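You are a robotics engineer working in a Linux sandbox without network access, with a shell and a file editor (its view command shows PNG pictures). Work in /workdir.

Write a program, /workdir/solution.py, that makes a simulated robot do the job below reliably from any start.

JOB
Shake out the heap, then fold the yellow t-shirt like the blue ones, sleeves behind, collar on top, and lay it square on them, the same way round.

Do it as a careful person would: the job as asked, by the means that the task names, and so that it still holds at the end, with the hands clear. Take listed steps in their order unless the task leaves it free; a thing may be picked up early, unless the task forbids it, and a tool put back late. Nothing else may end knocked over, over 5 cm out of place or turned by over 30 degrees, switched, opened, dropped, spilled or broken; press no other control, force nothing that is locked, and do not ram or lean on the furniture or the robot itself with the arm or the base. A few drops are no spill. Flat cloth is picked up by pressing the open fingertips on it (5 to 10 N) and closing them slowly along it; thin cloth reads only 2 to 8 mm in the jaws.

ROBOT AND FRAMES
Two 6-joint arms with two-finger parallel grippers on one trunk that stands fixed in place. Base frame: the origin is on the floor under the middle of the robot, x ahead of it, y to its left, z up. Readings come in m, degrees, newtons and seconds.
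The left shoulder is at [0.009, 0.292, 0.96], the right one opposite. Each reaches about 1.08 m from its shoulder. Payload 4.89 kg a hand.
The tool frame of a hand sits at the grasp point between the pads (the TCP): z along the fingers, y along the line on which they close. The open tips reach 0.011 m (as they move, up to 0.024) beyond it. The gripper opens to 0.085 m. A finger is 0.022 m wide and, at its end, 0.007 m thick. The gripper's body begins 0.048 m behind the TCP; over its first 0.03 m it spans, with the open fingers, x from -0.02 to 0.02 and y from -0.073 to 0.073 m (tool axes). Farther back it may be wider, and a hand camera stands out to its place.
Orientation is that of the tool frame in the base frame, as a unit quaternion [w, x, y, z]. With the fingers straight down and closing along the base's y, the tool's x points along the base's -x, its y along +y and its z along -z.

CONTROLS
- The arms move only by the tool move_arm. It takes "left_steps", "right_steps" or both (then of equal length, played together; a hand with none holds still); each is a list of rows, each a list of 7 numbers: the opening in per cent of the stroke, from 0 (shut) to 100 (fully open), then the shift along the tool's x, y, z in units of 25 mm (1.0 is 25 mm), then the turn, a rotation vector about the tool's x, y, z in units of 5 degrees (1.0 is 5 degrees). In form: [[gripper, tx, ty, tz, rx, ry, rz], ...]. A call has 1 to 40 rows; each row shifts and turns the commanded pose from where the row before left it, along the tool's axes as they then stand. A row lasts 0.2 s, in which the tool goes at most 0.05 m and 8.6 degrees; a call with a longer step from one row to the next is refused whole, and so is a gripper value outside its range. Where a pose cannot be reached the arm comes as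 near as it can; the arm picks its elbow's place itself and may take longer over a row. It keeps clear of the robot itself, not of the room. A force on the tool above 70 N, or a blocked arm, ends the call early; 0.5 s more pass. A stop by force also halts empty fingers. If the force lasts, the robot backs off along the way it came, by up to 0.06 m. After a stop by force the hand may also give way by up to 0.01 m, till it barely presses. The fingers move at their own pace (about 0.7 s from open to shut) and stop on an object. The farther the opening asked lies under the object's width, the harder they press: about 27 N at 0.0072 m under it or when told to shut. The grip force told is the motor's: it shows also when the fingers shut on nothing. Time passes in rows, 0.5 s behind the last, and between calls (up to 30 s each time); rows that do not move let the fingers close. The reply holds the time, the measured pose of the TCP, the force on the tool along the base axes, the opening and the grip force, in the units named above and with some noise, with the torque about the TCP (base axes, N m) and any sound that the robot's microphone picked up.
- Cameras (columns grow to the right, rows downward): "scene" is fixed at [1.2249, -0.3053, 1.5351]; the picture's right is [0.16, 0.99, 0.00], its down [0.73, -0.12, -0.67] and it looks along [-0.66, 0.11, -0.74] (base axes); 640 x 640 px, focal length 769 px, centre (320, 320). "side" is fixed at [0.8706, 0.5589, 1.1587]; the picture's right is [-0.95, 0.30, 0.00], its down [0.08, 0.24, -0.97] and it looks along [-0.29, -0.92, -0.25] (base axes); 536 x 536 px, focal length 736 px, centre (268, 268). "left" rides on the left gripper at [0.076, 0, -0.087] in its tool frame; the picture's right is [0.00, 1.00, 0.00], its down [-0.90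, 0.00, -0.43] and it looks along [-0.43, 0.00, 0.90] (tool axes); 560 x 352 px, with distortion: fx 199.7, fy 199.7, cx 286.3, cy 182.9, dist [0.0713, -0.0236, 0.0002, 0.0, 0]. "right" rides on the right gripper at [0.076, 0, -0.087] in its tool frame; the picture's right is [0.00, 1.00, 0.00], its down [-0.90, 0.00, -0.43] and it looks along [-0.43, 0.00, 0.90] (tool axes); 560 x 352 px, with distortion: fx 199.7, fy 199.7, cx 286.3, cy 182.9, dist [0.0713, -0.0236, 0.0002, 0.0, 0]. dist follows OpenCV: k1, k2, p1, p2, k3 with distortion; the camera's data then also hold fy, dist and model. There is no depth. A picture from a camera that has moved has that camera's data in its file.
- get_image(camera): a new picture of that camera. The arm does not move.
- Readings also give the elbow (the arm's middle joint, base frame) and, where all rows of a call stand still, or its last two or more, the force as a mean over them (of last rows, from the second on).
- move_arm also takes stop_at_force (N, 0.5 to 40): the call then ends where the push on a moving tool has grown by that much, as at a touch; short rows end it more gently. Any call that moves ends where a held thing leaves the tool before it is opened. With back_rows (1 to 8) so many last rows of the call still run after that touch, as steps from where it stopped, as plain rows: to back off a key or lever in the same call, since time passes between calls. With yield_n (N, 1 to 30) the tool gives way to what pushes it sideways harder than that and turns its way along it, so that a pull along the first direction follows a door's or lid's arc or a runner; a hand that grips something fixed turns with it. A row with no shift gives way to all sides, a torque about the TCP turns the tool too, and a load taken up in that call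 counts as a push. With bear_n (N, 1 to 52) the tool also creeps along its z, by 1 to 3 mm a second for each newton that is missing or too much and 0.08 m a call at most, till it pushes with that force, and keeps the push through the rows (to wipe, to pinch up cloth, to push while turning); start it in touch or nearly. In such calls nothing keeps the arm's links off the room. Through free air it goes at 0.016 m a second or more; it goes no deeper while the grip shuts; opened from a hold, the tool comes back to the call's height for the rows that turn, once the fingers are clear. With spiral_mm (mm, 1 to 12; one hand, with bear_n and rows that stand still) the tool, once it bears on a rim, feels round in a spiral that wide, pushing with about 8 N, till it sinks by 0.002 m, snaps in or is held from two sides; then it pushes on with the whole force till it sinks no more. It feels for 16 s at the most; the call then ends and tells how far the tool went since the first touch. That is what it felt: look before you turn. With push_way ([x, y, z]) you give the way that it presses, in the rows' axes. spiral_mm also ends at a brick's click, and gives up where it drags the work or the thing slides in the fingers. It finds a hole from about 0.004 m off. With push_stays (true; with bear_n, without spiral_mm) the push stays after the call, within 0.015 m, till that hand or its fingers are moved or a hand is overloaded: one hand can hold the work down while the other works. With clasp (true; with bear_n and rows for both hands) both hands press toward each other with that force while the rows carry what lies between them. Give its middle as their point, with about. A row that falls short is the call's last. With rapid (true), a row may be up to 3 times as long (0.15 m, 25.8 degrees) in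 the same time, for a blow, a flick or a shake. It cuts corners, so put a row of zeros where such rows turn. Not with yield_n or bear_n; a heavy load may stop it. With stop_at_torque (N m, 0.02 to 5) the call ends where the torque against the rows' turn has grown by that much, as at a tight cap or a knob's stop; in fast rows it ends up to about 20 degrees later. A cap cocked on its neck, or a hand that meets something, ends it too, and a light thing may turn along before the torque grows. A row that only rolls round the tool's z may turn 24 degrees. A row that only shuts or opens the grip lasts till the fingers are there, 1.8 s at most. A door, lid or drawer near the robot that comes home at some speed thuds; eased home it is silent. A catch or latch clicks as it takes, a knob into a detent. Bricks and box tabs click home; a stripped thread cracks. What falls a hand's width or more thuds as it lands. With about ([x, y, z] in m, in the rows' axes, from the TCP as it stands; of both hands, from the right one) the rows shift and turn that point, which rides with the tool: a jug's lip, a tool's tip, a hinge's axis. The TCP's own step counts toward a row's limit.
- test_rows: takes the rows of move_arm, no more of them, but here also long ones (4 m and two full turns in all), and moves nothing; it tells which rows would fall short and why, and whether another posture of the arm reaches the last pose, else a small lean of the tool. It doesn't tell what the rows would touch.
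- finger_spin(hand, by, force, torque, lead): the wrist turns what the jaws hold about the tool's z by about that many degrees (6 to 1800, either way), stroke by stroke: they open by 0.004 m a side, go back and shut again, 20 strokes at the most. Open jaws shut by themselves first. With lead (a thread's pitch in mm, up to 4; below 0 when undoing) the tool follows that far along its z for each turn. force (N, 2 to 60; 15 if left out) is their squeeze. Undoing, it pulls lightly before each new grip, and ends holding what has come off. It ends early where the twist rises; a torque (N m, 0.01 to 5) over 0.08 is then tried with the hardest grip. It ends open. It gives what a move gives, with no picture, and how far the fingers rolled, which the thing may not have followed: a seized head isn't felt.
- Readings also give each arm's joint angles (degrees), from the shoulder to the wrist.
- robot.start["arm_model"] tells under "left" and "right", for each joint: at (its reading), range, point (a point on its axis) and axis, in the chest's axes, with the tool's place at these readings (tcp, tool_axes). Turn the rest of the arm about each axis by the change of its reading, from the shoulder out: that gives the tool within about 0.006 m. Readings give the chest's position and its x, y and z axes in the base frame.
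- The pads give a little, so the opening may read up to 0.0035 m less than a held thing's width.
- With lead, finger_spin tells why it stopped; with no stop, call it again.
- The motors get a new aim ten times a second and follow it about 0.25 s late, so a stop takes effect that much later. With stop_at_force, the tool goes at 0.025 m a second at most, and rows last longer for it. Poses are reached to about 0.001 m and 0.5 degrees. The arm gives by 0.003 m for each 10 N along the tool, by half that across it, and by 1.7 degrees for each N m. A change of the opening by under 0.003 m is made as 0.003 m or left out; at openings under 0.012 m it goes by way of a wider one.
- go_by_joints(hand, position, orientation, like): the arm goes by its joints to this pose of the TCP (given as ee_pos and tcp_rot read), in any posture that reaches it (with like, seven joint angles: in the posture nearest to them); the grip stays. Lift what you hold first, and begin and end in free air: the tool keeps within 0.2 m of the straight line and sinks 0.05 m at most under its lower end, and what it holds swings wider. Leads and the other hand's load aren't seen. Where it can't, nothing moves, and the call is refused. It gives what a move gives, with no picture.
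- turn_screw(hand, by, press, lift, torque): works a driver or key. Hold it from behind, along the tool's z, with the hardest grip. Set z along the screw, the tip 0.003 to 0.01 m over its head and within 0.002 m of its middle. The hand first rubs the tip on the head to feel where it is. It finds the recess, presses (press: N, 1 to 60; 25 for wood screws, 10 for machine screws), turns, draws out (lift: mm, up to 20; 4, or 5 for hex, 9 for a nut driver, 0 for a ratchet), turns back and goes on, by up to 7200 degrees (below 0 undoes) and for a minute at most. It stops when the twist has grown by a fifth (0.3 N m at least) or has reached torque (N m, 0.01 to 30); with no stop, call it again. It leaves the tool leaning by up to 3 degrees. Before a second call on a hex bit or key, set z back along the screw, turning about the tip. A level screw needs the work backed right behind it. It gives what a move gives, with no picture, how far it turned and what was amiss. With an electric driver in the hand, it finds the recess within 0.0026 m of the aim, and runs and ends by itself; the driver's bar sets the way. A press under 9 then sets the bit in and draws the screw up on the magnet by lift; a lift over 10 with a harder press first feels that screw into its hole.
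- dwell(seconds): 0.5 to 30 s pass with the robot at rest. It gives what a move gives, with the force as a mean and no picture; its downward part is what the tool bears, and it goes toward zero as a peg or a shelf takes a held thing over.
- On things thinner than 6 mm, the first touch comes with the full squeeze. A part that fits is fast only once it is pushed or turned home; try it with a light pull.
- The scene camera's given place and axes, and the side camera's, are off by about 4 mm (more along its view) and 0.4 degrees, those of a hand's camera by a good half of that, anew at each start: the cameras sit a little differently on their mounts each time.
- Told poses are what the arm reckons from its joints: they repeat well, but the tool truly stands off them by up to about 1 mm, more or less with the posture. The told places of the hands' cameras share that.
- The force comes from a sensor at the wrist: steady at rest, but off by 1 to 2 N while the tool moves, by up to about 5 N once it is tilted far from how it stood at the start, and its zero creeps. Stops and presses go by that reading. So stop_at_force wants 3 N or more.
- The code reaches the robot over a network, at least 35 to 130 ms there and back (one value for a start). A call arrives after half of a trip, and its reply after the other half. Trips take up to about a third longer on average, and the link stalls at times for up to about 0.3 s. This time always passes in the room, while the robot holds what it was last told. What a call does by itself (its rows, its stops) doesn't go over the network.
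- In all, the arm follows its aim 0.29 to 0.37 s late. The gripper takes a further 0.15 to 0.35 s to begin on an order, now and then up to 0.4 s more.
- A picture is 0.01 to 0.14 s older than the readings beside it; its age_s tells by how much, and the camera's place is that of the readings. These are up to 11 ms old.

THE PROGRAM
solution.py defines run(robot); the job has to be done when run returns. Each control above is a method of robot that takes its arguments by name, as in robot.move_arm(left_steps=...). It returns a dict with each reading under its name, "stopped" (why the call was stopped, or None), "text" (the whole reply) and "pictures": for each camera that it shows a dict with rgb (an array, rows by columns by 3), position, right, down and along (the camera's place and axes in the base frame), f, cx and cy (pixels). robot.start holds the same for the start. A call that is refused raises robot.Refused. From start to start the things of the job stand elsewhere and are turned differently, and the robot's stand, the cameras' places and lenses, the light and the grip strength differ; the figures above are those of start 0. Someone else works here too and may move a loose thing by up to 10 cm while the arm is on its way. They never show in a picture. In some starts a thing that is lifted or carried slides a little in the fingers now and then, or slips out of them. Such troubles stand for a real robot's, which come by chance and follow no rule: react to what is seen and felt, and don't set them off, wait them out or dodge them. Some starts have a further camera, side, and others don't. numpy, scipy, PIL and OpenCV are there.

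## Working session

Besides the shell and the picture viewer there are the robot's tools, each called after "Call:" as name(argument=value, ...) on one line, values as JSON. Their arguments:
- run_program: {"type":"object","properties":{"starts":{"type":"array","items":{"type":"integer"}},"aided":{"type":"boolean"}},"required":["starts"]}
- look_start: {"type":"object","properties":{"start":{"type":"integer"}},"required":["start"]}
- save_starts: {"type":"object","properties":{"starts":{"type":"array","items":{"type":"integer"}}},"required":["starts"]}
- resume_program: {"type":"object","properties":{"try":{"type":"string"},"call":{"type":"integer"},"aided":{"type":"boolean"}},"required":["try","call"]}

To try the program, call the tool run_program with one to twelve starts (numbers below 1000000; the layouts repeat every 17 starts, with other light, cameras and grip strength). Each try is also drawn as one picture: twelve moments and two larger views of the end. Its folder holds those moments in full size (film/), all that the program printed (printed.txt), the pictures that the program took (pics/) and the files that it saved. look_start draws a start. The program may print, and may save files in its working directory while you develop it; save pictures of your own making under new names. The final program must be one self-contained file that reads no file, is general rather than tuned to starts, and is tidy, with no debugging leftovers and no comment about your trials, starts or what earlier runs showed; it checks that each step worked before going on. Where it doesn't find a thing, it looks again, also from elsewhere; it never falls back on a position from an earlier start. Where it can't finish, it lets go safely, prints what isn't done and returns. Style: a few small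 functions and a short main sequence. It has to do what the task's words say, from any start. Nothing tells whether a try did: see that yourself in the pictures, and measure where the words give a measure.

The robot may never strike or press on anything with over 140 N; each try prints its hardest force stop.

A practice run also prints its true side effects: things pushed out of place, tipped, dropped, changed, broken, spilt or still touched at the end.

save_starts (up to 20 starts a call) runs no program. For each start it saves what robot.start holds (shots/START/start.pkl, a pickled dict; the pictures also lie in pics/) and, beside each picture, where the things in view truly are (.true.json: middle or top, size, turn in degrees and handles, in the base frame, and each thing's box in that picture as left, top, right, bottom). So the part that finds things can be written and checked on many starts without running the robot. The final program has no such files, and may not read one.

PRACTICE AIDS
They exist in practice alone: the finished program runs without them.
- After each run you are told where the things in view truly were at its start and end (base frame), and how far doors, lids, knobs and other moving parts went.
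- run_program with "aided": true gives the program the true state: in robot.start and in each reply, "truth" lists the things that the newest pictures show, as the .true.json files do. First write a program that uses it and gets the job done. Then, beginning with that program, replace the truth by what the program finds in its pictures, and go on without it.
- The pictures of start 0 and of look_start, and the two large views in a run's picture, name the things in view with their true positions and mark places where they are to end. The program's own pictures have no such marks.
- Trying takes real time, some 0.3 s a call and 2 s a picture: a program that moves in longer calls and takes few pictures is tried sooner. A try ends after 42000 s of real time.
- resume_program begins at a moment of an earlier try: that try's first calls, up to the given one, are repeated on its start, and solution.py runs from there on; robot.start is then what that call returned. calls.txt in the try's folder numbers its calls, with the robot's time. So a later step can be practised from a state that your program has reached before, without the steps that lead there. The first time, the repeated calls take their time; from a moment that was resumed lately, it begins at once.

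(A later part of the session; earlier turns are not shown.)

View /workdir/runs/031_start849094/film.png

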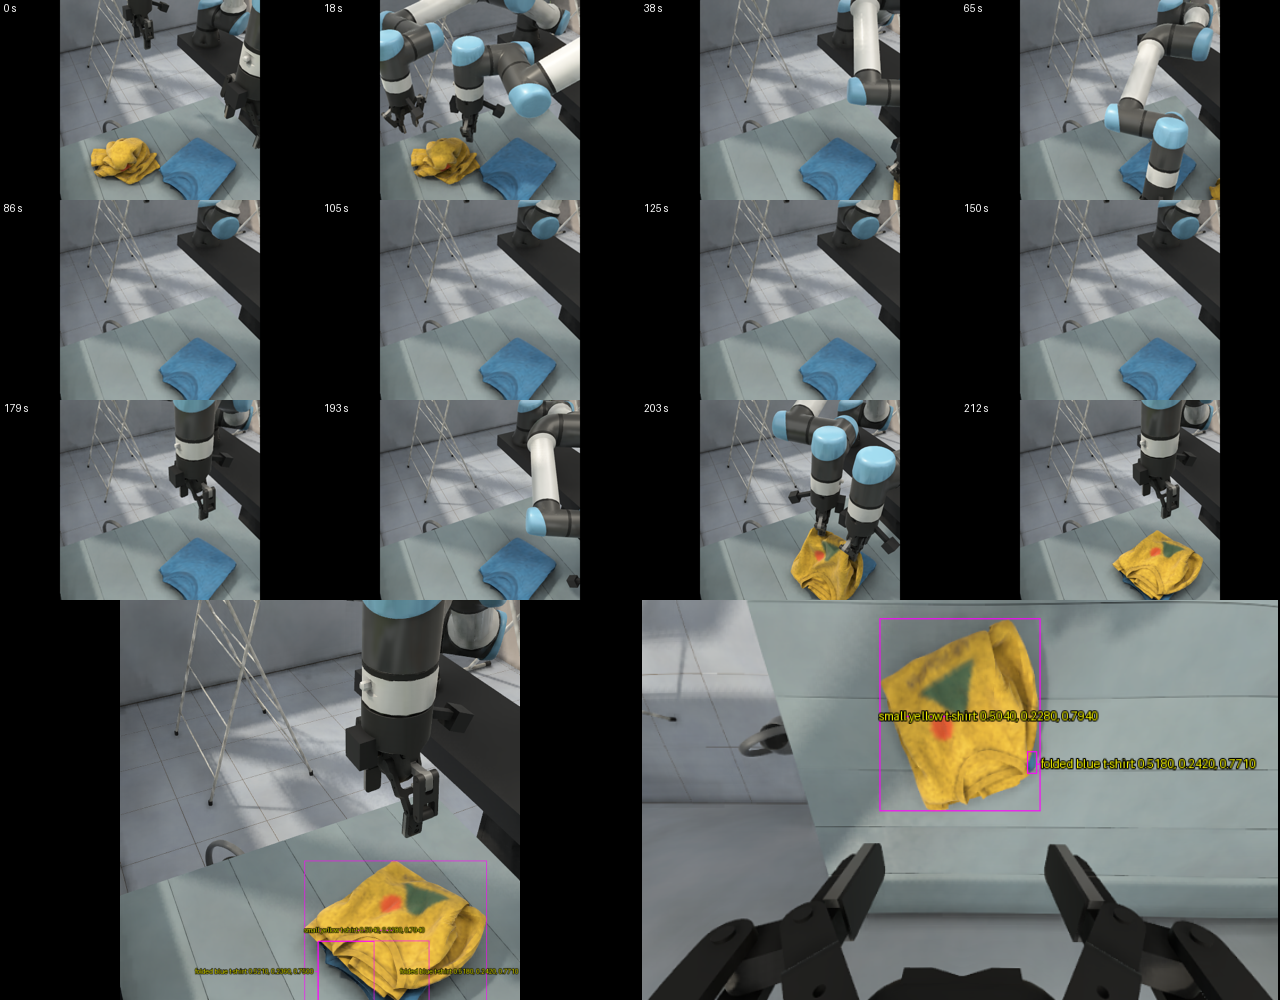

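View /workdir/runs/032_start803959/film.png

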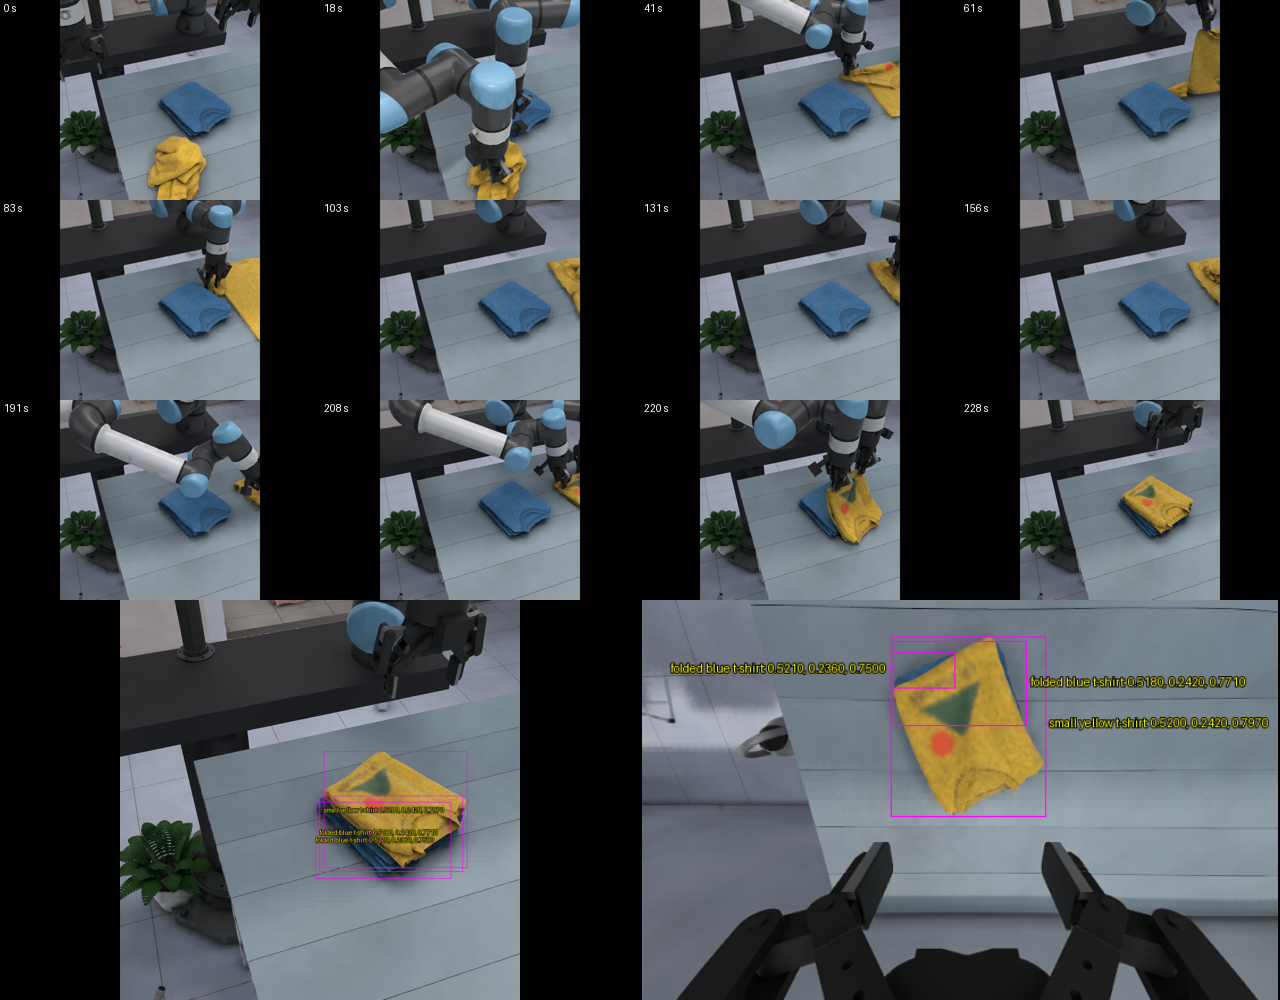

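```bash
cd /workdir/runs; cat 031_start849094/printed.txt | head -80; ls 031_start849094/pics | head -80; echo; grep -v truth 032_start803959/printed.txt | head -80
```

```text
start 165.0  l [0.386 0.603 0.927] w0.0024 r [0.384 0.486 0.925] w0.0029
limit 0.5449999999999998 {'left': {'at': array([0.386, 0.603, 0.903]), 'yaw': np.float64(-90.0), 'lean': array([0., 0.]), 'grip': 0.0}, 'right': {'at': array([0.384, 0.494, 0.902]), 'yaw': np.float64(110.20607400170312), 'lean': array([-0.068, 18.006]), 'grip': 0.0}}
    truth [[0.555, 0.527, 0.758], [0.552, 0.523, 0.749], [0.411, 0.544, 0.765], [0.344, 0.629, 0.741]] [0.379, 0.558, 0.905]
  side_ends [0.385 0.548] [-0.  1.] (array([0.56 , 0.618]), array([0.332, 0.652]))
    truth [[0.555, 0.527, 0.758], [0.552, 0.523, 0.749], [0.411, 0.544, 0.765], [0.344, 0.629, 0.741]] [0.379, 0.558, 0.905]
  side_ends [0.385 0.548] [ 0. -1.] (array([0.566, 0.458]), array([0.316, 0.458]))
hem [0.563 0.538] -0.015
    truth [[0.555, 0.527, 0.758], [0.552, 0.523, 0.749], [0.42, 0.548, 0.75], [0.345, 0.63, 0.744]] [0.455, 0.548, 0.857]
  side_ends [0.463 0.538] [-0.  1.] (array([0.56 , 0.616]), array([0.334, 0.646]))
    truth [[0.555, 0.527, 0.758], [0.552, 0.523, 0.749], [0.42, 0.548, 0.75], [0.345, 0.63, 0.744]] [0.455, 0.548, 0.857]
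  side_ends [0.463 0.538] [ 0. -1.] (array([0.564, 0.458]), array([0.326, 0.458]))
hem [0.562 0.537] -0.008000001311302185
    truth [[0.559, 0.529, 0.758], [0.556, 0.525, 0.749], [0.444, 0.547, 0.749], [0.359, 0.625, 0.767]] [0.513, 0.546, 0.833]
  side_ends [0.522 0.537] [-0.  1.] (array([0.56 , 0.618]), array([0.332, 0.636]))
    truth [[0.559, 0.529, 0.758], [0.556, 0.525, 0.749], [0.444, 0.547, 0.749], [0.359, 0.625, 0.767]] [0.512, 0.547, 0.833]
  side_ends [0.522 0.537] [ 0. -1.] (array([0.57, 0.46]), array([0.35 , 0.452]))
hem [0.565 0.539] 0.015
    truth [[0.561, 0.533, 0.754], [0.559, 0.528, 0.749], [0.447, 0.548, 0.749], [0.366, 0.623, 0.774]] [0.571, 0.549, 0.757]
move 14 182.8  l [0.518 0.54  1.1  ] w0.0852 r [ 0.446 -0.349  1.125] w0.0852
    truth [[0.561, 0.533, 0.754], [0.559, 0.528, 0.749], [0.447, 0.548, 0.749], [0.366, 0.623, 0.774]] [0.571, 0.549, 0.757]
    truth [[0.561, 0.533, 0.754], [0.559, 0.528, 0.749], [0.447, 0.548, 0.749], [0.366, 0.623, 0.774]] [0.571, 0.549, 0.757]
    truth [[0.561, 0.533, 0.754], [0.559, 0.528, 0.749], [0.447, 0.548, 0.749], [0.366, 0.623, 0.774]] [0.571, 0.549, 0.757]
move 19 187.9  l [0.377 0.611 0.85 ] w0.0545 r [0.376 0.471 0.85 ] w0.0545
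    truth [[0.561, 0.533, 0.754], [0.559, 0.528, 0.749], [0.447, 0.548, 0.749], [0.366, 0.623, 0.774]] [0.571, 0.549, 0.757]
    truth [[0.561, 0.533, 0.754], [0.559, 0.528, 0.749], [0.447, 0.548, 0.749], [0.366, 0.623, 0.774]] [0.571, 0.549, 0.757]
    truth [[0.561, 0.533, 0.754], [0.559, 0.528, 0.749], [0.447, 0.548, 0.749], [0.366, 0.623, 0.774]] [0.571, 0.549, 0.757]
    truth [[0.561, 0.533, 0.754], [0.559, 0.528, 0.749], [0.447, 0.548, 0.749], [0.366, 0.623, 0.774]] [0.571, 0.549, 0.757]
move 4 190.3  l [0.378 0.611 0.771] w0.0545 r [0.374 0.47  0.772] w0.0545
    truth [[0.56, 0.533, 0.754], [0.559, 0.528, 0.749], [0.447, 0.548, 0.749], [0.363, 0.627, 0.764]] [0.571, 0.549, 0.754]
    truth [[0.56, 0.533, 0.754], [0.559, 0.528, 0.749], [0.447, 0.548, 0.749], [0.363, 0.627, 0.764]] [0.571, 0.549, 0.754]
move 6 193.0  l [0.403 0.61  0.769] w0.0041 r [0.396 0.482 0.772] w0.0067
    truth [[0.562, 0.529, 0.754], [0.561, 0.525, 0.748], [0.45, 0.545, 0.749], [0.403, 0.624, 0.763]] [0.573, 0.544, 0.754]
    truth [[0.562, 0.529, 0.754], [0.561, 0.525, 0.748], [0.45, 0.545, 0.749], [0.403, 0.624, 0.763]] [0.573, 0.544, 0.754]
move 8 195.6  l [0.505 0.605 1.046] w0.0041 r [0.49  0.472 1.045] w0.0065
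    truth [[0.51, 0.549, 0.842], [0.499, 0.506, 0.837], [0.495, 0.562, 0.938], [0.504, 0.619, 1.041]] [0.538, 0.565, 0.868]
    truth [[0.513, 0.548, 0.842], [0.502, 0.506, 0.837], [0.496, 0.562, 0.938], [0.504, 0.619, 1.041]] [0.542, 0.565, 0.869]
move 7 198.7  l [0.644 0.354 1.038] w0.0036 r [0.678 0.233 1.038] w0.0065
    truth [[0.677, 0.307, 0.832], [0.704, 0.233, 0.829], [0.663, 0.311, 0.896], [0.638, 0.366, 1.033]] [0.704, 0.325, 0.862]
    truth [[0.677, 0.307, 0.831], [0.704, 0.233, 0.829], [0.663, 0.311, 0.896], [0.638, 0.366, 1.032]] [0.705, 0.325, 0.862]
    truth [[0.677, 0.307, 0.832], [0.704, 0.233, 0.829], [0.663, 0.311, 0.896], [0.638, 0.366, 1.032]] [0.705, 0.325, 0.862]
    truth [[0.677, 0.306, 0.832], [0.704, 0.233, 0.829], [0.663, 0.311, 0.896], [0.638, 0.366, 1.032]] [0.704, 0.325, 0.862]
move 8 202.8  l [0.525 0.31  0.937] w0.0036 r [0.559 0.195 0.937] w0.0065
    truth [[0.637, 0.283, 0.794], [0.659, 0.207, 0.772], [0.577, 0.279, 0.799], [0.52, 0.323, 0.931]] [0.621, 0.291, 0.793]
    truth [[0.637, 0.283, 0.794], [0.659, 0.207, 0.772], [0.577, 0.279, 0.799], [0.52, 0.323, 0.931]] [0.621, 0.291, 0.793]
move 7 205.0  l [0.423 0.275 0.823] w0.0036 r [0.458 0.159 0.823] w0.0065
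    truth [[0.613, 0.275, 0.796], [0.639, 0.196, 0.793], [0.553, 0.268, 0.791], [0.418, 0.288, 0.817]] [0.594, 0.277, 0.795]
    truth [[0.613, 0.275, 0.796], [0.639, 0.196, 0.793], [0.553, 0.268, 0.791], [0.418, 0.288, 0.817]] [0.594, 0.277, 0.795]
move 7 207.2  l [0.394 0.265 0.882] w0.0295 r [0.429 0.149 0.881] w0.0305
    truth [[0.612, 0.276, 0.796], [0.639, 0.195, 0.792], [0.553, 0.268, 0.79], [0.384, 0.285, 0.79]] [0.592, 0.278, 0.795]
    truth [[0.612, 0.276, 0.796], [0.639, 0.195, 0.792], [0.553, 0.268, 0.79], [0.384, 0.286, 0.789]] [0.592, 0.278, 0.795]
    truth [[0.612, 0.276, 0.796], [0.639, 0.195, 0.792], [0.553, 0.268, 0.79], [0.384, 0.286, 0.79]] [0.592, 0.278, 0.795]
Not done neatly: the shirt lies folded on the pile, its edges within 1.9 cm and its size within 3.8 cm of the pile's.
128_left.json
128_left.png
129_right.json
129_right.png
132_left.json
132_left.png
133_right.json
133_right.png
135_left.json
135_left.png
136_right.json
136_right.png
141_right.json
141_right.png
143_scene.json
143_scene.png
144_right.json
144_right.png
145_left.json
145_left.png
147_scene.json
147_scene.png
148_right.json
148_right.png
149_left.json
149_left.png
150_right.json
150_right.png
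152_scene.json
152_scene.png
153_right.json
153_right.png
155_scene.json
155_scene.png
156_right.json
156_right.png
158_scene.json
158_scene.png
159_right.json
159_right.png
161_scene.json
161_scene.png
162_right.json
162_right.png
163_left.json
163_left.png
164_right.json
164_right.png
166_scene.json
166_scene.png
167_right.json
167_right.png
169_scene.json
169_scene.png
170_right.json
170_right.png
172_scene.json
172_scene.png
173_right.json
173_right.png
175_right.json
175_right.png

start 93.5  l [0.544 0.541 1.208] w0.0851 r [ 0.45  -0.351  1.124] w0.0851
turn_over [0.69  0.427] [0.705 0.543] [0.029 1.   ] 0.013 0.4
turn_over [0.438 0.749] [0.432 0.518] [-0.027 -1.   ] 0.02 0.58
turn_over [0.68  0.686] [0.703 0.539] [ 0.066 -0.998] 0.022 0.4
  side_ends [0.395 0.551] [-0.009  1.   ] (array([0.578, 0.616]), array([0.336, 0.622]))
  side_ends [0.395 0.551] [ 0.009 -1.   ] (array([0.584, 0.48 ]), array([0.33 , 0.466]))
  side_ends [0.481 0.552] [-0.009  1.   ] (array([0.578, 0.616]), array([0.352, 0.618]))
  side_ends [0.481 0.552] [ 0.009 -1.   ] (array([0.584, 0.478]), array([0.362, 0.464]))
  side_ends [0.541 0.552] [-0.009  1.   ] (array([0.592, 0.62 ]), array([0.378, 0.61 ]))
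  side_ends [0.541 0.552] [ 0.009 -1.   ] (array([0.608, 0.48 ]), None)
move 13 200.0  l [0.549 0.55  1.098] w0.0851 r [ 0.453 -0.351  1.122] w0.0848
move 19 205.3  l [0.423 0.582 0.849] w0.0393 r [0.446 0.461 0.853] w0.0389
move 4 207.6  l [0.423 0.581 0.77 ] w0.0393 r [0.452 0.461 0.772] w0.0389
move 6 210.4  l [0.439 0.582 0.771] w0.0079 r [0.468 0.464 0.771] w0.0073
move 7 212.8  l [0.541 0.604 1.041] w0.0073 r [0.562 0.477 1.035] w0.0063
move 6 215.8  l [0.644 0.356 1.033] w0.0073 r [0.682 0.245 1.029] w0.0063
move 8 219.9  l [0.524 0.308 0.934] w0.0073 r [0.571 0.201 0.933] w0.0059
move 7 222.2  l [0.426 0.271 0.824] w0.0073 r [0.474 0.164 0.824] w0.0059
move 7 224.5  l [0.399 0.26  0.884] w0.0304 r [0.445 0.154 0.883] w0.03
Done: the shirt lies folded on the pile, its edges within 1.0 cm and its size within 0.5 cm of the pile's.
```

```bash
cd /workdir/runs; python - <<'E'
from PIL import Image
import glob
fs=['128_left','129_right','132_left','135_left','145_left','149_left','163_left','175_right']
ims=[Image.open(f'031_start849094/pics/{f}.png') for f in fs]
W,H=ims[0].size
o=Image.new('RGB',(W*3,H*3))
for i,m in enumerate(ims): o.paste(m,((i%3)*W,(i//3)*H))
o.save('/tmp/a.png')
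E
cat 030_start849094/calls.txt | sed -n 60,112p; ls 032_start803959/pics | grep png | tr '\n' ' '
```

```text
60 104.6 s move_arm
61 104.6 s get_image
62 105.7 s move_arm
63 105.7 s get_image
64 106.7 s move_arm
65 106.8 s get_image
66 107.8 s move_arm
67 107.8 s get_image
68 110.8 s move_arm
69 110.9 s get_image
70 112.5 s move_arm
71 114.5 s move_arm
72 117.6 s move_arm
73 119.7 s move_arm
74 122.2 s move_arm
75 122.3 s get_image
76 124.9 s move_arm
77 125.0 s get_image
78 126.6 s move_arm
79 128.5 s move_arm
80 131.0 s move_arm
81 133.2 s move_arm
82 135.7 s move_arm
83 135.7 s get_image
84 136.8 s move_arm
85 136.8 s get_image
86 137.8 s move_arm
87 137.9 s get_image
88 138.9 s move_arm
89 138.9 s get_image
90 141.7 s move_arm
91 143.0 s move_arm
92 145.7 s move_arm
93 146.9 s move_arm
94 149.7 s move_arm
95 149.7 s get_image
96 155.0 s move_arm
97 155.0 s get_image
98 155.2 s get_image
99 156.8 s move_arm
100 158.7 s move_arm
101 161.5 s move_arm
102 164.0 s move_arm
103 165.0 s move_arm
104 165.0 s get_image
105 165.2 s get_image
106 167.2 s move_arm
107 169.9 s move_arm
108 174.8 s move_arm
109 174.9 s get_image
110 176.3 s move_arm
111 177.2 s move_arm
112 177.3 s get_image
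064_left.png 067_right.png 069_left.png 072_left.png 074_left.png 082_left.png 084_left.png 086_left.png 088_left.png 091_left.png 098_left.png 101_left.png 108_left.png 110_left.png 112_left.png 114_left.png 121_left.png 124_left.png 125_right.png 132_left.png 133_right.png 135_left.png 136_right.png 138_left.png 139_right.png 144_right.png 146_scene.png 147_right.png 148_left.png 150_scene.png 151_right.png 152_left.png 153_right.png 155_scene.png 156_right.png 158_scene.png 159_right.png 161_scene.png 162_right.png 164_scene.png 165_right.png 166_left.png 167_right.png 169_scene.png 170_right.png 172_scene.png 173_right.png 175_scene.png 176_right.png 178_right.png 
```

View /tmp/a.png

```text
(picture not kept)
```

```bash
cd /workdir/dev; sed -n 325,803p final.py
```

```text
def from_above(picture, height):
    """The picture laid on the grid at that height over the table, and the cells that it shows past the fingers."""
    offset = np.dstack([GRID, np.full(GRID.shape[:2], TABLE + height)]) - picture["position"]
    x, y, z = (offset @ picture[axis] for axis in ("right", "down", "along"))
    x, y = x / np.maximum(z, 0.01), y / np.maximum(z, 0.01)
    r2 = np.minimum(x * x + y * y, 3.0)
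    k1, k2, p1, p2, k3 = picture.get("dist", np.zeros(5))
    gain = 1 + r2 * (k1 + r2 * (k2 + r2 * k3))
    u = picture["f"] * (x * gain + 2 * p1 * x * y + p2 * (r2 + 2 * x * x)) + picture["cx"]
    v = picture.get("fy", picture["f"]) * (y * gain + p1 * (r2 + 2 * y * y) + 2 * p2 * x * y) + picture["cy"]
    rows, columns = picture["rgb"].shape[:2]
    finger = picture["opening"] / 0.27
    seen = (z > 0.01) & (u > 1) & (u < columns - 2) & (v > 1) & (v < rows - 2)
    seen &= (y < 0.11) | ((np.abs(x) < finger - 0.02) & (y < 0.65)) | ((np.abs(x) > finger + 0.24) & (y < 0.28))
    rgb = cv2.remap(picture["rgb"], u.astype(np.float32), v.astype(np.float32), cv2.INTER_LINEAR)
    return rgb.astype(np.float32), seen


def colours(rgb):
    """Masks of the yellow, red, green and blue cells."""
    r, g, b = np.moveaxis(rgb, -1, 0)
    top = rgb.max(-1) + 12
    return dict(yellow=((np.minimum(r, g) - b) / top > 0.2) & (r > 0.97 * g) & (g > 0.55 * r),
                red=((r - g) / top > 0.36) & ((r - b) / top > 0.4),
                green=((g - r) / top > 0.15) & ((g - b) / top > 0.2),
                blue=((b - r) / top > 0.38) & (g > r))


def contours_of(mask):
    return cv2.findContours(mask.astype(np.uint8), cv2.RETR_EXTERNAL, cv2.CHAIN_APPROX_NONE)[0]


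def pieces(mask, least):
    """The connected parts of at least that area, filled, the largest first."""
    contours = [c for c in contours_of(mask) if cv2.contourArea(c) * CELL ** 2 > least]
    return [cv2.drawContours(np.zeros(mask.shape, np.uint8), [c], 0, 1, -1) > 0
            for c in sorted(contours, key=cv2.contourArea, reverse=True)]


def shirt_in(picture, height):
    """The cells that the shirt covers in this picture, the red ones of its print, and the cells that are in view."""
    rgb, seen = from_above(picture, height)
    colour = {name: mask & seen for name, mask in colours(rgb).items()}
    cloth = morph(colour["yellow"] | colour["red"] | colour["green"], cv2.MORPH_CLOSE, 0.004)
    shirt = np.zeros_like(seen)
    for piece in pieces(cloth, 0.0005):
        if colour["yellow"][piece].mean() > 0.6 and colour["green"][piece].mean() < 0.16:
            shirt |= piece
    return shirt, shirt & colour["red"], seen


def agreed(masks, seens):
    """The cells that are set in every picture that shows them. High parts, which shift from view to view, drop out."""
    return np.any(masks, 0) & np.all([mask | ~seen for mask, seen in zip(masks, seens)], 0)


def footprint(pictures, height=0.003):
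    """The shirt, or None: the cells it covers, the place of its front's print if that shows, and if all is in view."""
    shirts, reds, seens = zip(*(shirt_in(picture, height) for picture in pictures))
    found = pieces(agreed(shirts, seens), 0.008)
    if not found:
        return None
    mask = found[0]
    red = np.any(reds, 0) & mask
    return dict(mask=mask, middle=GRID[mask].mean(0), prints=[GRID[red].mean(0)] if area(red) > 0.0003 else [],
                whole=np.any(seens, 0)[morph(mask, cv2.MORPH_DILATE, 0.004)].all(), height=height)


def has_moved(shirt, picture, place):
    """Whether cloth that lay near place is gone from this picture, or a flat shirt has spread beyond its outline."""
    mask, _, seen = shirt_in(picture, shirt["height"])
    changed = morph(shirt["mask"], cv2.MORPH_ERODE, 0.014) & ~mask
    if not shirt.get("heaped"):
        changed |= mask & ~morph(shirt["mask"], cv2.MORPH_DILATE, 0.024)
    near = np.linalg.norm(GRID - place, axis=-1) < (0.1 if shirt.get("heaped") else 0.06)
    return area(changed & near & morph(seen, cv2.MORPH_ERODE, 0.004)) > 0.0008


def outline(mask):
    """Points one cell apart round the mask, counter-clockwise."""
    points = CORNER + CELL * max(contours_of(mask), key=len)[:, 0, ::-1]
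    if np.sum(points[:, 0] * np.roll(points[:, 1], -1) - points[:, 1] * np.roll(points[:, 0], -1)) < 0:
        points = points[::-1]
    points = sum(np.roll(points, k, 0) for k in (-1, 0, 1)) / 3
    walked = np.r_[0, np.cumsum(np.linalg.norm(np.diff(points, axis=0), axis=1))]
    marks = np.arange(0, walked[-1], CELL)
    return np.c_[np.interp(marks, walked, points[:, 0]), np.interp(marks, walked, points[:, 1])]


def corners_of(mask):
    """The outline's outer corners: place, direction into the cloth, and likeness (0 to 1) to a sewn right angle."""
    points = outline(mask)

    def edge(near, far):
        return unit(np.roll(points, -far, 0) - np.roll(points, -near, 0))

    def turning(near, far):
        return wrap(heading(edge(near, far).T) - heading(edge(-far, -near).T))

    sharp, inward = turning(0, 8), unit(edge(3, 15) - edge(-15, -3))
    likeness = np.exp(-((turning(3, 15) - 90) / 30) ** 2 - ((turning(1, 6) - 75) / 45) ** 2)
    peaks = (sharp > 40) & np.all([sharp >= np.roll(sharp, s) for s in range(-8, 9)], 0)
    return [dict(at=points[k], inward=inward[k], likeness=likeness[k]) for k in np.flatnonzero(peaks)]


def cover(mask, origin, along, u, v):
    """The share of a rectangle (ranges u along the direction and v to its left) that the mask covers."""
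    a, b = np.meshgrid(np.arange(*u, 0.004), np.arange(*v, 0.004))
    return mask[cell_of(origin + a[..., None] * along + b[..., None] * left_of(along))].mean()


def extent(mask, origin, way, band=0.011):
    """How far the mask reaches from origin along way, within band of that line."""
    cells = GRID[mask] - origin
    return np.max(cells[np.abs(cells @ left_of(way)) < band] @ way, initial=0) + CELL / 2


def middle_line(mask, origin, along, marks):
    """The line midway between the side edges at these distances from origin: start, direction, and the widths."""
    left, right = np.array([[extent(mask, origin + u * along, s * left_of(along)) for u in marks] for s in (1, -1)])
    slope, offset = np.polyfit(marks, (left - right) / 2, 1)
    return origin + offset * left_of(along), unit(along + slope * left_of(along)), left + right


def straight_edge(mask, facing=0):
    """The longest straight edge that faces roughly this way: its middle, and the direction from it into the cloth."""
    points, ways = outline(mask), -toward(facing + np.arange(-55, 56))
    depth = points @ ways.T - (points @ ways.T).min(0)
    best = np.argmax(np.maximum(0, 0.02 - depth).sum(0))
    return points[depth[:, best] < 0.015].mean(0), ways[best]


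def find_hem(shirt):
    """The hem, if it lies out straight: its middle, left and right corner, direction toward the collar and width."""
    mask, points = shirt["mask"], outline(shirt["mask"])
    for facing in (0, 180) if shirt["prints"] else (0,):
        middle, along = straight_edge(mask, facing)
        middle, _, widths = middle_line(mask, middle, along, (0.04, 0.06, 0.08))
        if (np.abs(widths - BODY_WIDTH).max() < 0.04 and cover(mask, middle, along, (0.015, 0.08), (-0.12, 0.12)) > 0.95
                and all((place - middle) @ along > 0.19 for place in shirt["prints"])):
            points = points[(points - middle) @ along < 0.06]
            corners = [points[np.argmax(points @ (side * left_of(along) - along))] for side in (-1, 1)]
            return dict(middle=middle, corners=sorted(corners, key=lambda c: -c[1]), along=along, width=widths.mean())
    return None


def lies_flat(shirt, hem):
    """Whether the shirt lies on its face, collar toward the robot, with all of its body spread out."""
    mask, middle, along = shirt["mask"], hem["middle"], hem["along"]
    return (not shirt["prints"] and along @ AHEAD < -0.9 and extent(mask, middle, along, 0.08) > 0.4
            and cover(mask, middle, along, (0.015, 0.36), (-0.135, 0.135)) > 0.98)


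def shoulders_match(shirt, hem):
    """Whether both shoulders reach equally far from the hem, so that neither is turned under."""
    way = hem["along"]
    left, right = np.array([[extent(shirt["mask"], hem["middle"] + side * aside * left_of(way), way, 0.008)
                             for aside in (0.055, 0.09)] for side in (1, -1)])
    return np.abs(left - right).max() < 0.017


def side_edge(mask, out, marks):
    """Where the side edge that faces out, fitted at these distances from the hem, meets the hem; and its direction."""
    middle, along = straight_edge(mask)
    out = np.sign(out @ left_of(along)) * left_of(along)
    slope, offset = np.polyfit(marks, [extent(mask, middle + u * along, out) for u in marks], 1)
    return middle + offset * out, unit(along + slope * out)


def rectangle_of(mask):
    """Middle, direction of the long side, length and width of the smallest rectangle round the mask."""
    middle, size, angle = cv2.minAreaRect(outline(mask).astype(np.float32))
    return np.array(middle), toward(angle if size[0] > size[1] else angle + 90), max(size) + CELL, min(size) + CELL


def box_of(mask, along):
    """Middle, length and width of the box round the mask that lies along this direction."""
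    low, high = np.percentile(GRID[mask] @ frame(along), [0.3, 99.7], axis=0)
    length, width = high - low + CELL
    return dict(middle=frame(along) @ (low + high) / 2, along=along, length=length, width=width)


def band_of(mask):
    """The box of a shirt with folded sides that runs away from the robot; its side edges give the direction."""
    marks = np.linspace(-0.32, 0.32, 9) * box_of(mask, AHEAD)["length"]
    _, along, widths = middle_line(mask, GRID[mask].mean(0), AHEAD, marks)
    return dict(box_of(mask, along), widths=widths)


def toward_collar(rgb, middle, along, length):
    """Of the two directions along a folded shirt, that to the end where the collar's lines show."""
    lines = np.hypot(*np.gradient(cv2.GaussianBlur(rgb.mean(-1), (0, 0), 1.2)))
    ends = [cover(lines, middle, s * along, (length / 2 - 0.07, length / 2 - 0.03), (-0.05, 0.05)) for s in (1, -1)]
    return along if ends[0] > ends[1] else -along


def pile_in(pictures):
    """The pile's middle, direction toward its collar, length and width; None unless the pictures show all of it."""
    views, seens = zip(*(from_above(picture, PILE_HEIGHT) for picture in pictures))
    blue = agreed([colours(rgb)["blue"] & seen for rgb, seen in zip(views, seens)], seens)
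    for piece in pieces(morph(blue, cv2.MORPH_OPEN, 0.004), 0.025):
        middle, along, length, width = rectangle_of(piece)
        whole = np.any(seens, 0)[morph(piece, cv2.MORPH_DILATE, 0.004)].all()
        if whole and length < 0.3 and area(piece) > 0.8 * length * width:
            return dict(middle=middle, along=toward_collar(views[0], middle, along, length), length=length,
                        width=width, outline=outline(piece)[::5])
    return None


def bluest(pictures, otherwise):
    """The middle of the largest blue patch in the pictures."""
    views = [from_above(picture, PILE_HEIGHT) for picture in pictures]
    blue = pieces(np.any([colours(rgb)["blue"] & seen for rgb, seen in views], 0), 0.008)
    return GRID[blue[0]].mean(0) if blue else otherwise


def beside(pile, point):
    """How far the point lies outside the pile's outline."""
    return -cv2.pointPolygonTest(pile["outline"].astype(np.float32), tuple(map(float, point)), True)


# ---------------------------------------------------------------------------------------------------- the hands' skills

UPRIGHT = dict(lean=(0, 0))
SHORT = 0.006  # by so much a grasp may miss the planned clearances


def view_options(hand, eye, target):
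    """Postures that put the hand's camera at or near eye, with target in the free part of its picture."""
    options = []
    for short in (0.0, 0.04, 0.08, 0.14):
        place = eye + short * unit((SHOULDER[hand] - eye) * [1, 1, 0])
        aim = unit(target - place)
        for yaw in range(-180, 180, 30):
            lean = unit(aim[:2]) * np.degrees(np.arccos(-aim[2])) - 7 * toward(yaw)
            tip = place - tool_axes(yaw, lean)[0] @ [0.076, 0, -0.087 - TIP]
            options.append((tip, yaw, lean, abs(yaw) + 5000 * short))
    return dict(zip(("at", "yaw", "lean", "cost"), map(np.array, zip(*options))))


def look(arms, target, **eyes):
    """Pictures of a place on the table from the given eyes, one for each hand named; the other hand parks."""
    poses, _ = arms.choose({hand: view_options(hand, eye, above(target, 0)) for hand, eye in eyes.items()})
    arms.move({hand: dict(pose, grip=STROKE) for hand, pose in poses.items()})
    return [arms.picture(hand) for hand in eyes]


def edge_spot(edge, inward, bite=0.026, height=0.002, play=0, tilt=0):
    """One finger stands still on the cloth, bite inside its edge; the other, lower by the tilt, sweeps the edge in."""
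    return dict(at=edge + (bite - 0.002) * inward, way=inward, slide=bite / 2, play=play, tilt=tilt, height=height,
                opening=bite + 0.004)


def corner_spot(corner):
    """The fingers gather the cloth just inside a corner, across it if they can."""
    return dict(at=corner["at"] + 0.028 * corner["inward"], way=left_of(corner["inward"]), slide=0.005, play=80,
                tilt=0, height=0.003, opening=0.034)


def pinch_options(spot):
    """Postures from which the jaws shut on the spot as they slide along its way, give or take its play."""
    options = []
    for turn in np.arange(-spot["play"], spot["play"] + 1, 10):
        way = toward(heading(spot["way"]) + turn)
        start, end = above(spot["at"] - spot["slide"] * way, spot["height"]), above(spot["at"], spot["height"])
        for yaw, lean in itertools.product(heading(way) + np.array([-90, 90]), range(-45, 46, 5)):
            swing, (cos, sin) = lean * toward(yaw), toward(lean)
            on_edge = np.append(0.009 * np.clip(lean / 15, -1, 1) * cos * toward(yaw), 0.0095 * abs(sin))
            twist = 5 * abs(wrap(yaw - spot["yaw"])) if "yaw" in spot else 0.2 * abs(wrap(yaw))
            cost = (swing ** 2).sum() + 0.2 * turn ** 2 + twist
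            options.append((start + on_edge, end + on_edge, wrap(yaw), swing + spot["tilt"] * way, cost))
    return dict(zip(("at", "end", "yaw", "lean", "cost"), map(np.array, zip(*options))))


def pinch_poses(arms, spots):
    """The poses in which the hands touch their spots, and that of an idle hand; None if a spot is out of reach."""
    poses, miss = arms.choose({hand: pinch_options(spot) for hand, spot in spots.items()})
    return poses if miss <= SHORT else None


def hover(arms, spots, height):
    """Bring the open fingers over the spots; gives the poses in which they will touch."""
    poses = pinch_poses(arms, spots)
    if not poses:
        raise Trouble("the cloth lies out of reach")
    over = {h: dict(poses[h], at=poses[h]["at"] + height * UP, grip=spot["opening"]) for h, spot in spots.items()}
    idle = {h: poses[h] for h in HANDS if h not in spots and np.linalg.norm(arms.at(h) - PARK[h]) > 0.01}
    arms.move({**over, **idle})
    return {hand: poses[hand] for hand in spots}


def check_unmoved(arms, shirt, spots):
    """See from over the spots that the shirt still lies as it lay, unless a fresh look has just shown that."""
    if np.linalg.norm(shirt["middle"] - arms.doubted) < 0.005:
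        return
    if any([has_moved(shirt, arms.picture(hand), spot["at"]) for hand, spot in spots.items()]):
        arms.doubted = shirt["middle"]
        raise Missed("the shirt has been moved")


def pinch(arms, shirt, spots):
    """Press the open fingertips on the spots and shut them slowly along the cloth."""
    poses = hover(arms, spots, 0.14 if shirt.get("heaped") else 0.08)
    check_unmoved(arms, shirt, spots)
    arms.move({h: dict(p, at=p["at"] + 0.018 * UP) for h, p in poses.items()},
              dict({h: dict(at=p["at"] + 0.001 * UP) for h, p in poses.items()}, rows=2, rigid=True))
    shut = {}
    for hand, spot in spots.items():
        line = toward(poses[hand]["yaw"] + 90)
        shut[hand] = dict(at=arms.at(hand) + flat(np.copysign(spot["slide"], line @ spot["way"]) * line), grip=0.0)
    arms.picked.update(poses)
    arms.move(dict({h: {} for h in spots}, rows=2, rigid=True), dict(shut, rows=4, ramp=True, rigid=True), bear_n=6)
    if not all(map(arms.holds, spots)):
        release(arms, list(spots), opening=0.04)
        raise Missed("the fingers shut on nothing")


def release(arms, hands, way=(0, 0), wipe=0.025, opening=0.018):
    """Open the fingers, stroke on along way so that the rear one lays the edge flat, and rise."""
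    opened, wiped = opening / 2 * flat(way), (opening / 2 + wipe) * flat(way)
    arms.move(dict({h: dict(at=arms.at(h) + opened, grip=opening) for h in hands}, rows=3),
              dict({h: dict(at=arms.at(h) + wiped) for h in hands}, rows=2),
              dict({h: dict(at=arms.at(h) + wiped + 0.06 * UP) for h in hands}, rows=2))


def let_go(arms):
    """Put what is still held back where it was taken, open the fingers and raise them clear of the cloth."""
    shut = [h for h in HANDS if arms.pose[h]["grip"] == 0 and h in arms.picked]
    heights = {h: max(0.1, arms.at(h)[2] - TABLE) for h in HANDS}
    with contextlib.suppress(Trouble, arms.robot.Refused):
        arms.move({h: dict(at=above(arms.at(h), heights[h])) for h in HANDS},
                  {h: dict(arms.picked[h], at=above(arms.picked[h]["at"], heights[h])) for h in shut},
                  {h: dict(arms.picked[h], at=above(arms.picked[h]["at"], 0.015)) for h in shut})
    with contextlib.suppress(Trouble, arms.robot.Refused):
        if shut:
            release(arms, shut, opening=0.04)


def turn_over(arms, shirt, edge, target, way, height, arch):
    """Take the cloth by this point of its edge with the left hand and turn it over along way, onto the target."""
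    pinch(arms, shirt, dict(left=edge_spot(edge, way)))
    start, lean = arms.at("left"), arms.pose["left"]["lean"]
    travel = above(target - 0.03 * way, height) - start
    stops = []
    for t in np.arange(1, 7) / 6:
        shift = travel * (1 - np.cos(np.pi * t)) / 2 + arch * np.linalg.norm(travel) * np.sin(np.pi * t) * UP
        stops.append(dict(left=dict(at=start + shift, lean=(1 - t) * lean), step=0.035))
    arms.move(*stops)
    release(arms, ["left"], way)


def shifted(arms, shift, rise, **rest):
    """A stop for both hands, upright, this far from where they are."""
    return dict({h: dict(at=arms.at(h) + np.append(shift, rise), **UPRIGHT) for h in HANDS}, **rest)


def abreast(x, y, height, span, **rest):
    """A stop for both hands, side by side."""
    return {hand: dict(rest, at=above((x, y + side * span / 2), height)) for hand, side in zip(HANDS, (1, -1))}


def stretch(arms, most):
    """Draw the hands apart till the cloth between them is just taut, or to this span; gives the span to keep."""
    x, y, z = (arms.at("left") + arms.at("right")) / 2
    while arms.span() < most - 0.01:
        arms.move(dict(abreast(x, y, z - TABLE, most), step=0.01), stop_at_force=3)
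        if arms.reply["stopped"] and arms.force("right")[1] - arms.force("left")[1] > 4:
            return arms.span() - 0.015
    return most


def farthest(arms, y, yaws):
    """How far ahead both hands get, abreast as they are and just over the table."""
    leans = LEANS[np.hypot(*LEANS.T) < 51]
    for x in np.arange(0.8, 0.5, -0.01):
        goal = abreast(x, y, 0.01, arms.span(), lean=np.zeros(2))
        _, miss = best_postures({h: lean_options(dict(goal[h], yaw=yaws[h]), leans) for h in HANDS}, arms.blocks)
        if not miss:
            break
    return x


def retried(step, arms, *arguments):
    """Do a step that begins with a look; after a miss, do it again."""
    for _ in range(2):
        try:
            return step(arms, *arguments)
        except Missed:
            let_go(arms)
    return step(arms, *arguments)


# ---------------------------------------------------------------------------------------------------- finding things

MIDDLE = np.array([0.55, 0.0])  # of what the arms reach; a search begins here


def see_shirt(arms, place, eye=0.56, height=0.003):
    """The whole shirt, seen from above."""
    for eye in (eye, 0.56, 0.62):
        hand = "left" if place[1] > -0.05 else "right"
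        shirt = footprint(look(arms, place, **{hand: above(place - (0.08 * eye, 0), eye)}), height)
        if shirt and shirt["whole"]:
            return shirt
        place = shirt["middle"] - (0.03, 0) if shirt else place
    raise Trouble("the yellow shirt is not to be seen")


def see_heap(arms, place):
    """What lies flat on the table round the heap, seen from two sides."""
    eyes = dict(left=above(place + (-0.08, 0.13), 0.33), right=above(place + (-0.03, -0.15), 0.33))
    return footprint(look(arms, place, **eyes)) or see_shirt(arms, place, height=0.008)


def find_pile(arms, place):
    """Look at the blue shirts from straight above, and tell the arms of them."""
    for eye in (0.42, 0.42, 0.5, 0.58, 0.5):
        pictures = look(arms, place, right=above(place - (0.02, 0), eye))
        pile = pile_in(pictures)
        if pile and np.linalg.norm(pile["middle"] - place) < 0.025:
            half = np.array([pile["length"], pile["width"]]) / 2
            arms.blocks["pile"] = (pile["middle"], pile["along"], half, TABLE + PILE_HEIGHT + 0.016)
            return pile
        place = bluest(pictures, place)
    raise Trouble("the blue shirts are not to be seen")


def survey(arms):
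    """The pile, and where the shirt lies. Tells the arms that a wall may stand right behind the shirt."""
    pictures = look(arms, MIDDLE + (0.05, -0.05), left=above(MIDDLE + (0, 0.3), 0.58),
                    right=above(MIDDLE - (0, 0.15), 0.58))
    far_left = MIDDLE + (0, 0.6)
    shirt = footprint(pictures, 0.02) or footprint(look(arms, far_left, left=above(far_left, 0.58)), 0.02)
    if not shirt:
        raise Trouble("the yellow shirt is not to be seen")
    pile = find_pile(arms, bluest(pictures, MIDDLE))
    shirt = see_shirt(arms, shirt["middle"], height=0.02)
    wall = max(0.87, GRID[shirt["mask"]][:, 0].max())
    arms.blocks["wall"] = (np.array([wall + 0.5, 0]), AHEAD, np.array([0.5, 2]), TABLE + 0.18)
    return pile, shirt["middle"]


def lane_beside(pile):
    """The y of the line to the left of the pile on which the spread shirt, sleeves near and hem far, has room."""
    x, y = pile["outline"].T
    least = np.max(y + np.where(x < 0.52, 0.22, 0.172))
    return max(0.2, least + np.interp(least, (0.4, 0.55), (0.04, 0)))


# ---------------------------------------------------------------------------------------------------- shaking out

CUFF_SPAN = 0.39  # a little less than the shirt measures between its held cuffs
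HEAPED, SPREAD = 0.055, 0.1  # the shirt covers less than the first area in a heap, more than the second when open
SIDES = dict(near=(135, -135), left=(135, 30), right=(-30, -135))  # the directions in which a side's corners lie


def corners_to_lift(arms, shirt, pile, side):
    """A left and a right corner within reach and off the pile: those of this side, or else those farthest apart."""
    corners = [c for c in corners_of(shirt["mask"]) if beside(pile, corner_spot(c)["at"]) > 0.015]
    pairs = [(a, b) for a in corners for b in corners
             if a["at"][1] > b["at"][1] and np.linalg.norm(a["at"] - b["at"]) > 0.1]

    def merit(pair):
        a, b = (corner["at"] for corner in pair)
        apart = np.linalg.norm(a - b)
        outermost = np.sum(toward(np.array(SIDES[side])) * [a, b]) + min(apart, 0.2) if side else apart
        return outermost + 0.02 * sum(corner["likeness"] for corner in pair)

    for pair in sorted(pairs, key=merit, reverse=True)[:12]:
        if pinch_poses(arms, dict(zip(HANDS, map(corner_spot, pair)))):
            return pair
    raise Trouble("no two corners of the shirt are within reach")


def shake_out(arms, place, pile, side):
    """Lift the heap, or this side of the shirt, by two corners, shake it and trail it down toward the robot."""
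    shirt = see_shirt(arms, place, height=0.008) if side else see_heap(arms, place)
```

```bash
cd /workdir/runs; ls | tail -70 | tr '\n' ' '; echo; for d in 02[3-7]*; do echo "== $d"; grep -n -i -E "fold_top|collar|take_end|excess|lift" $d/printed.txt | head -8 | cut -c1-220; done 2>/dev/null | head -150
```

```text
022_start669719 022_start787467 022_start802782 022_start84727 022_start890038 023_start84727 024_start84727 025_start109135 025_start17495 025_start210061 025_start275468 025_start430613 025_start435517 025_start549108 025_start606692 025_start638400 025_start651719 025_start736547 025_start950097 026_start131352 026_start149718 026_start265774 026_start372941 026_start485613 026_start576856 026_start587219 026_start637067 026_start686619 026_start709408 026_start738052 026_start975124 027_start122387 027_start16807 027_start206133 027_start360981 027_start445970 027_start454137 027_start518709 027_start698831 027_start731648 027_start884704 027_start899551 027_start90365 028_start14125 028_start182762 028_start200858 028_start210867 028_start293516 028_start32680 028_start397324 028_start405341 028_start416456 028_start733139 028_start789043 028_start924495 029_start210867 030_start193464 030_start198221 030_start457143 030_start540758 030_start551904 030_start581315 030_start592517 030_start776449 030_start803959 030_start830877 030_start849094 030_start948235 031_start849094 032_start803959 
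== 023_start84727
== 024_start84727
== 025_start109135
== 025_start17495
== 025_start210061
== 025_start275468
== 025_start430613
== 025_start435517
== 025_start549108
== 025_start606692
== 025_start638400
== 025_start651719
== 025_start736547
== 025_start950097
== 026_start131352
== 026_start149718
== 026_start265774
== 026_start372941
== 026_start485613
== 026_start576856
== 026_start587219
== 026_start637067
== 026_start686619
== 026_start709408
== 026_start738052
== 026_start975124
== 027_start122387
== 027_start16807
== 027_start206133
== 027_start360981
== 027_start445970
== 027_start454137
== 027_start518709
== 027_start698831
== 027_start731648
== 027_start884704
== 027_start899551
== 027_start90365
```

```bash
cd /workdir/runs; python - <<'E'
from PIL import Image
fs=['101_left','108_left','114_left','121_left','124_left','125_right','132_left','133_right','148_left']
ims=[Image.open(f'032_start803959/pics/{f}.png') for f in fs]
W,H=ims[0].size
o=Image.new('RGB',(W*3,H*3))
for i,m in enumerate(ims): o.paste(m,((i%3)*W,(i//3)*H))
o.save('/tmp/a.png')
E
```

```text
(no output)
```

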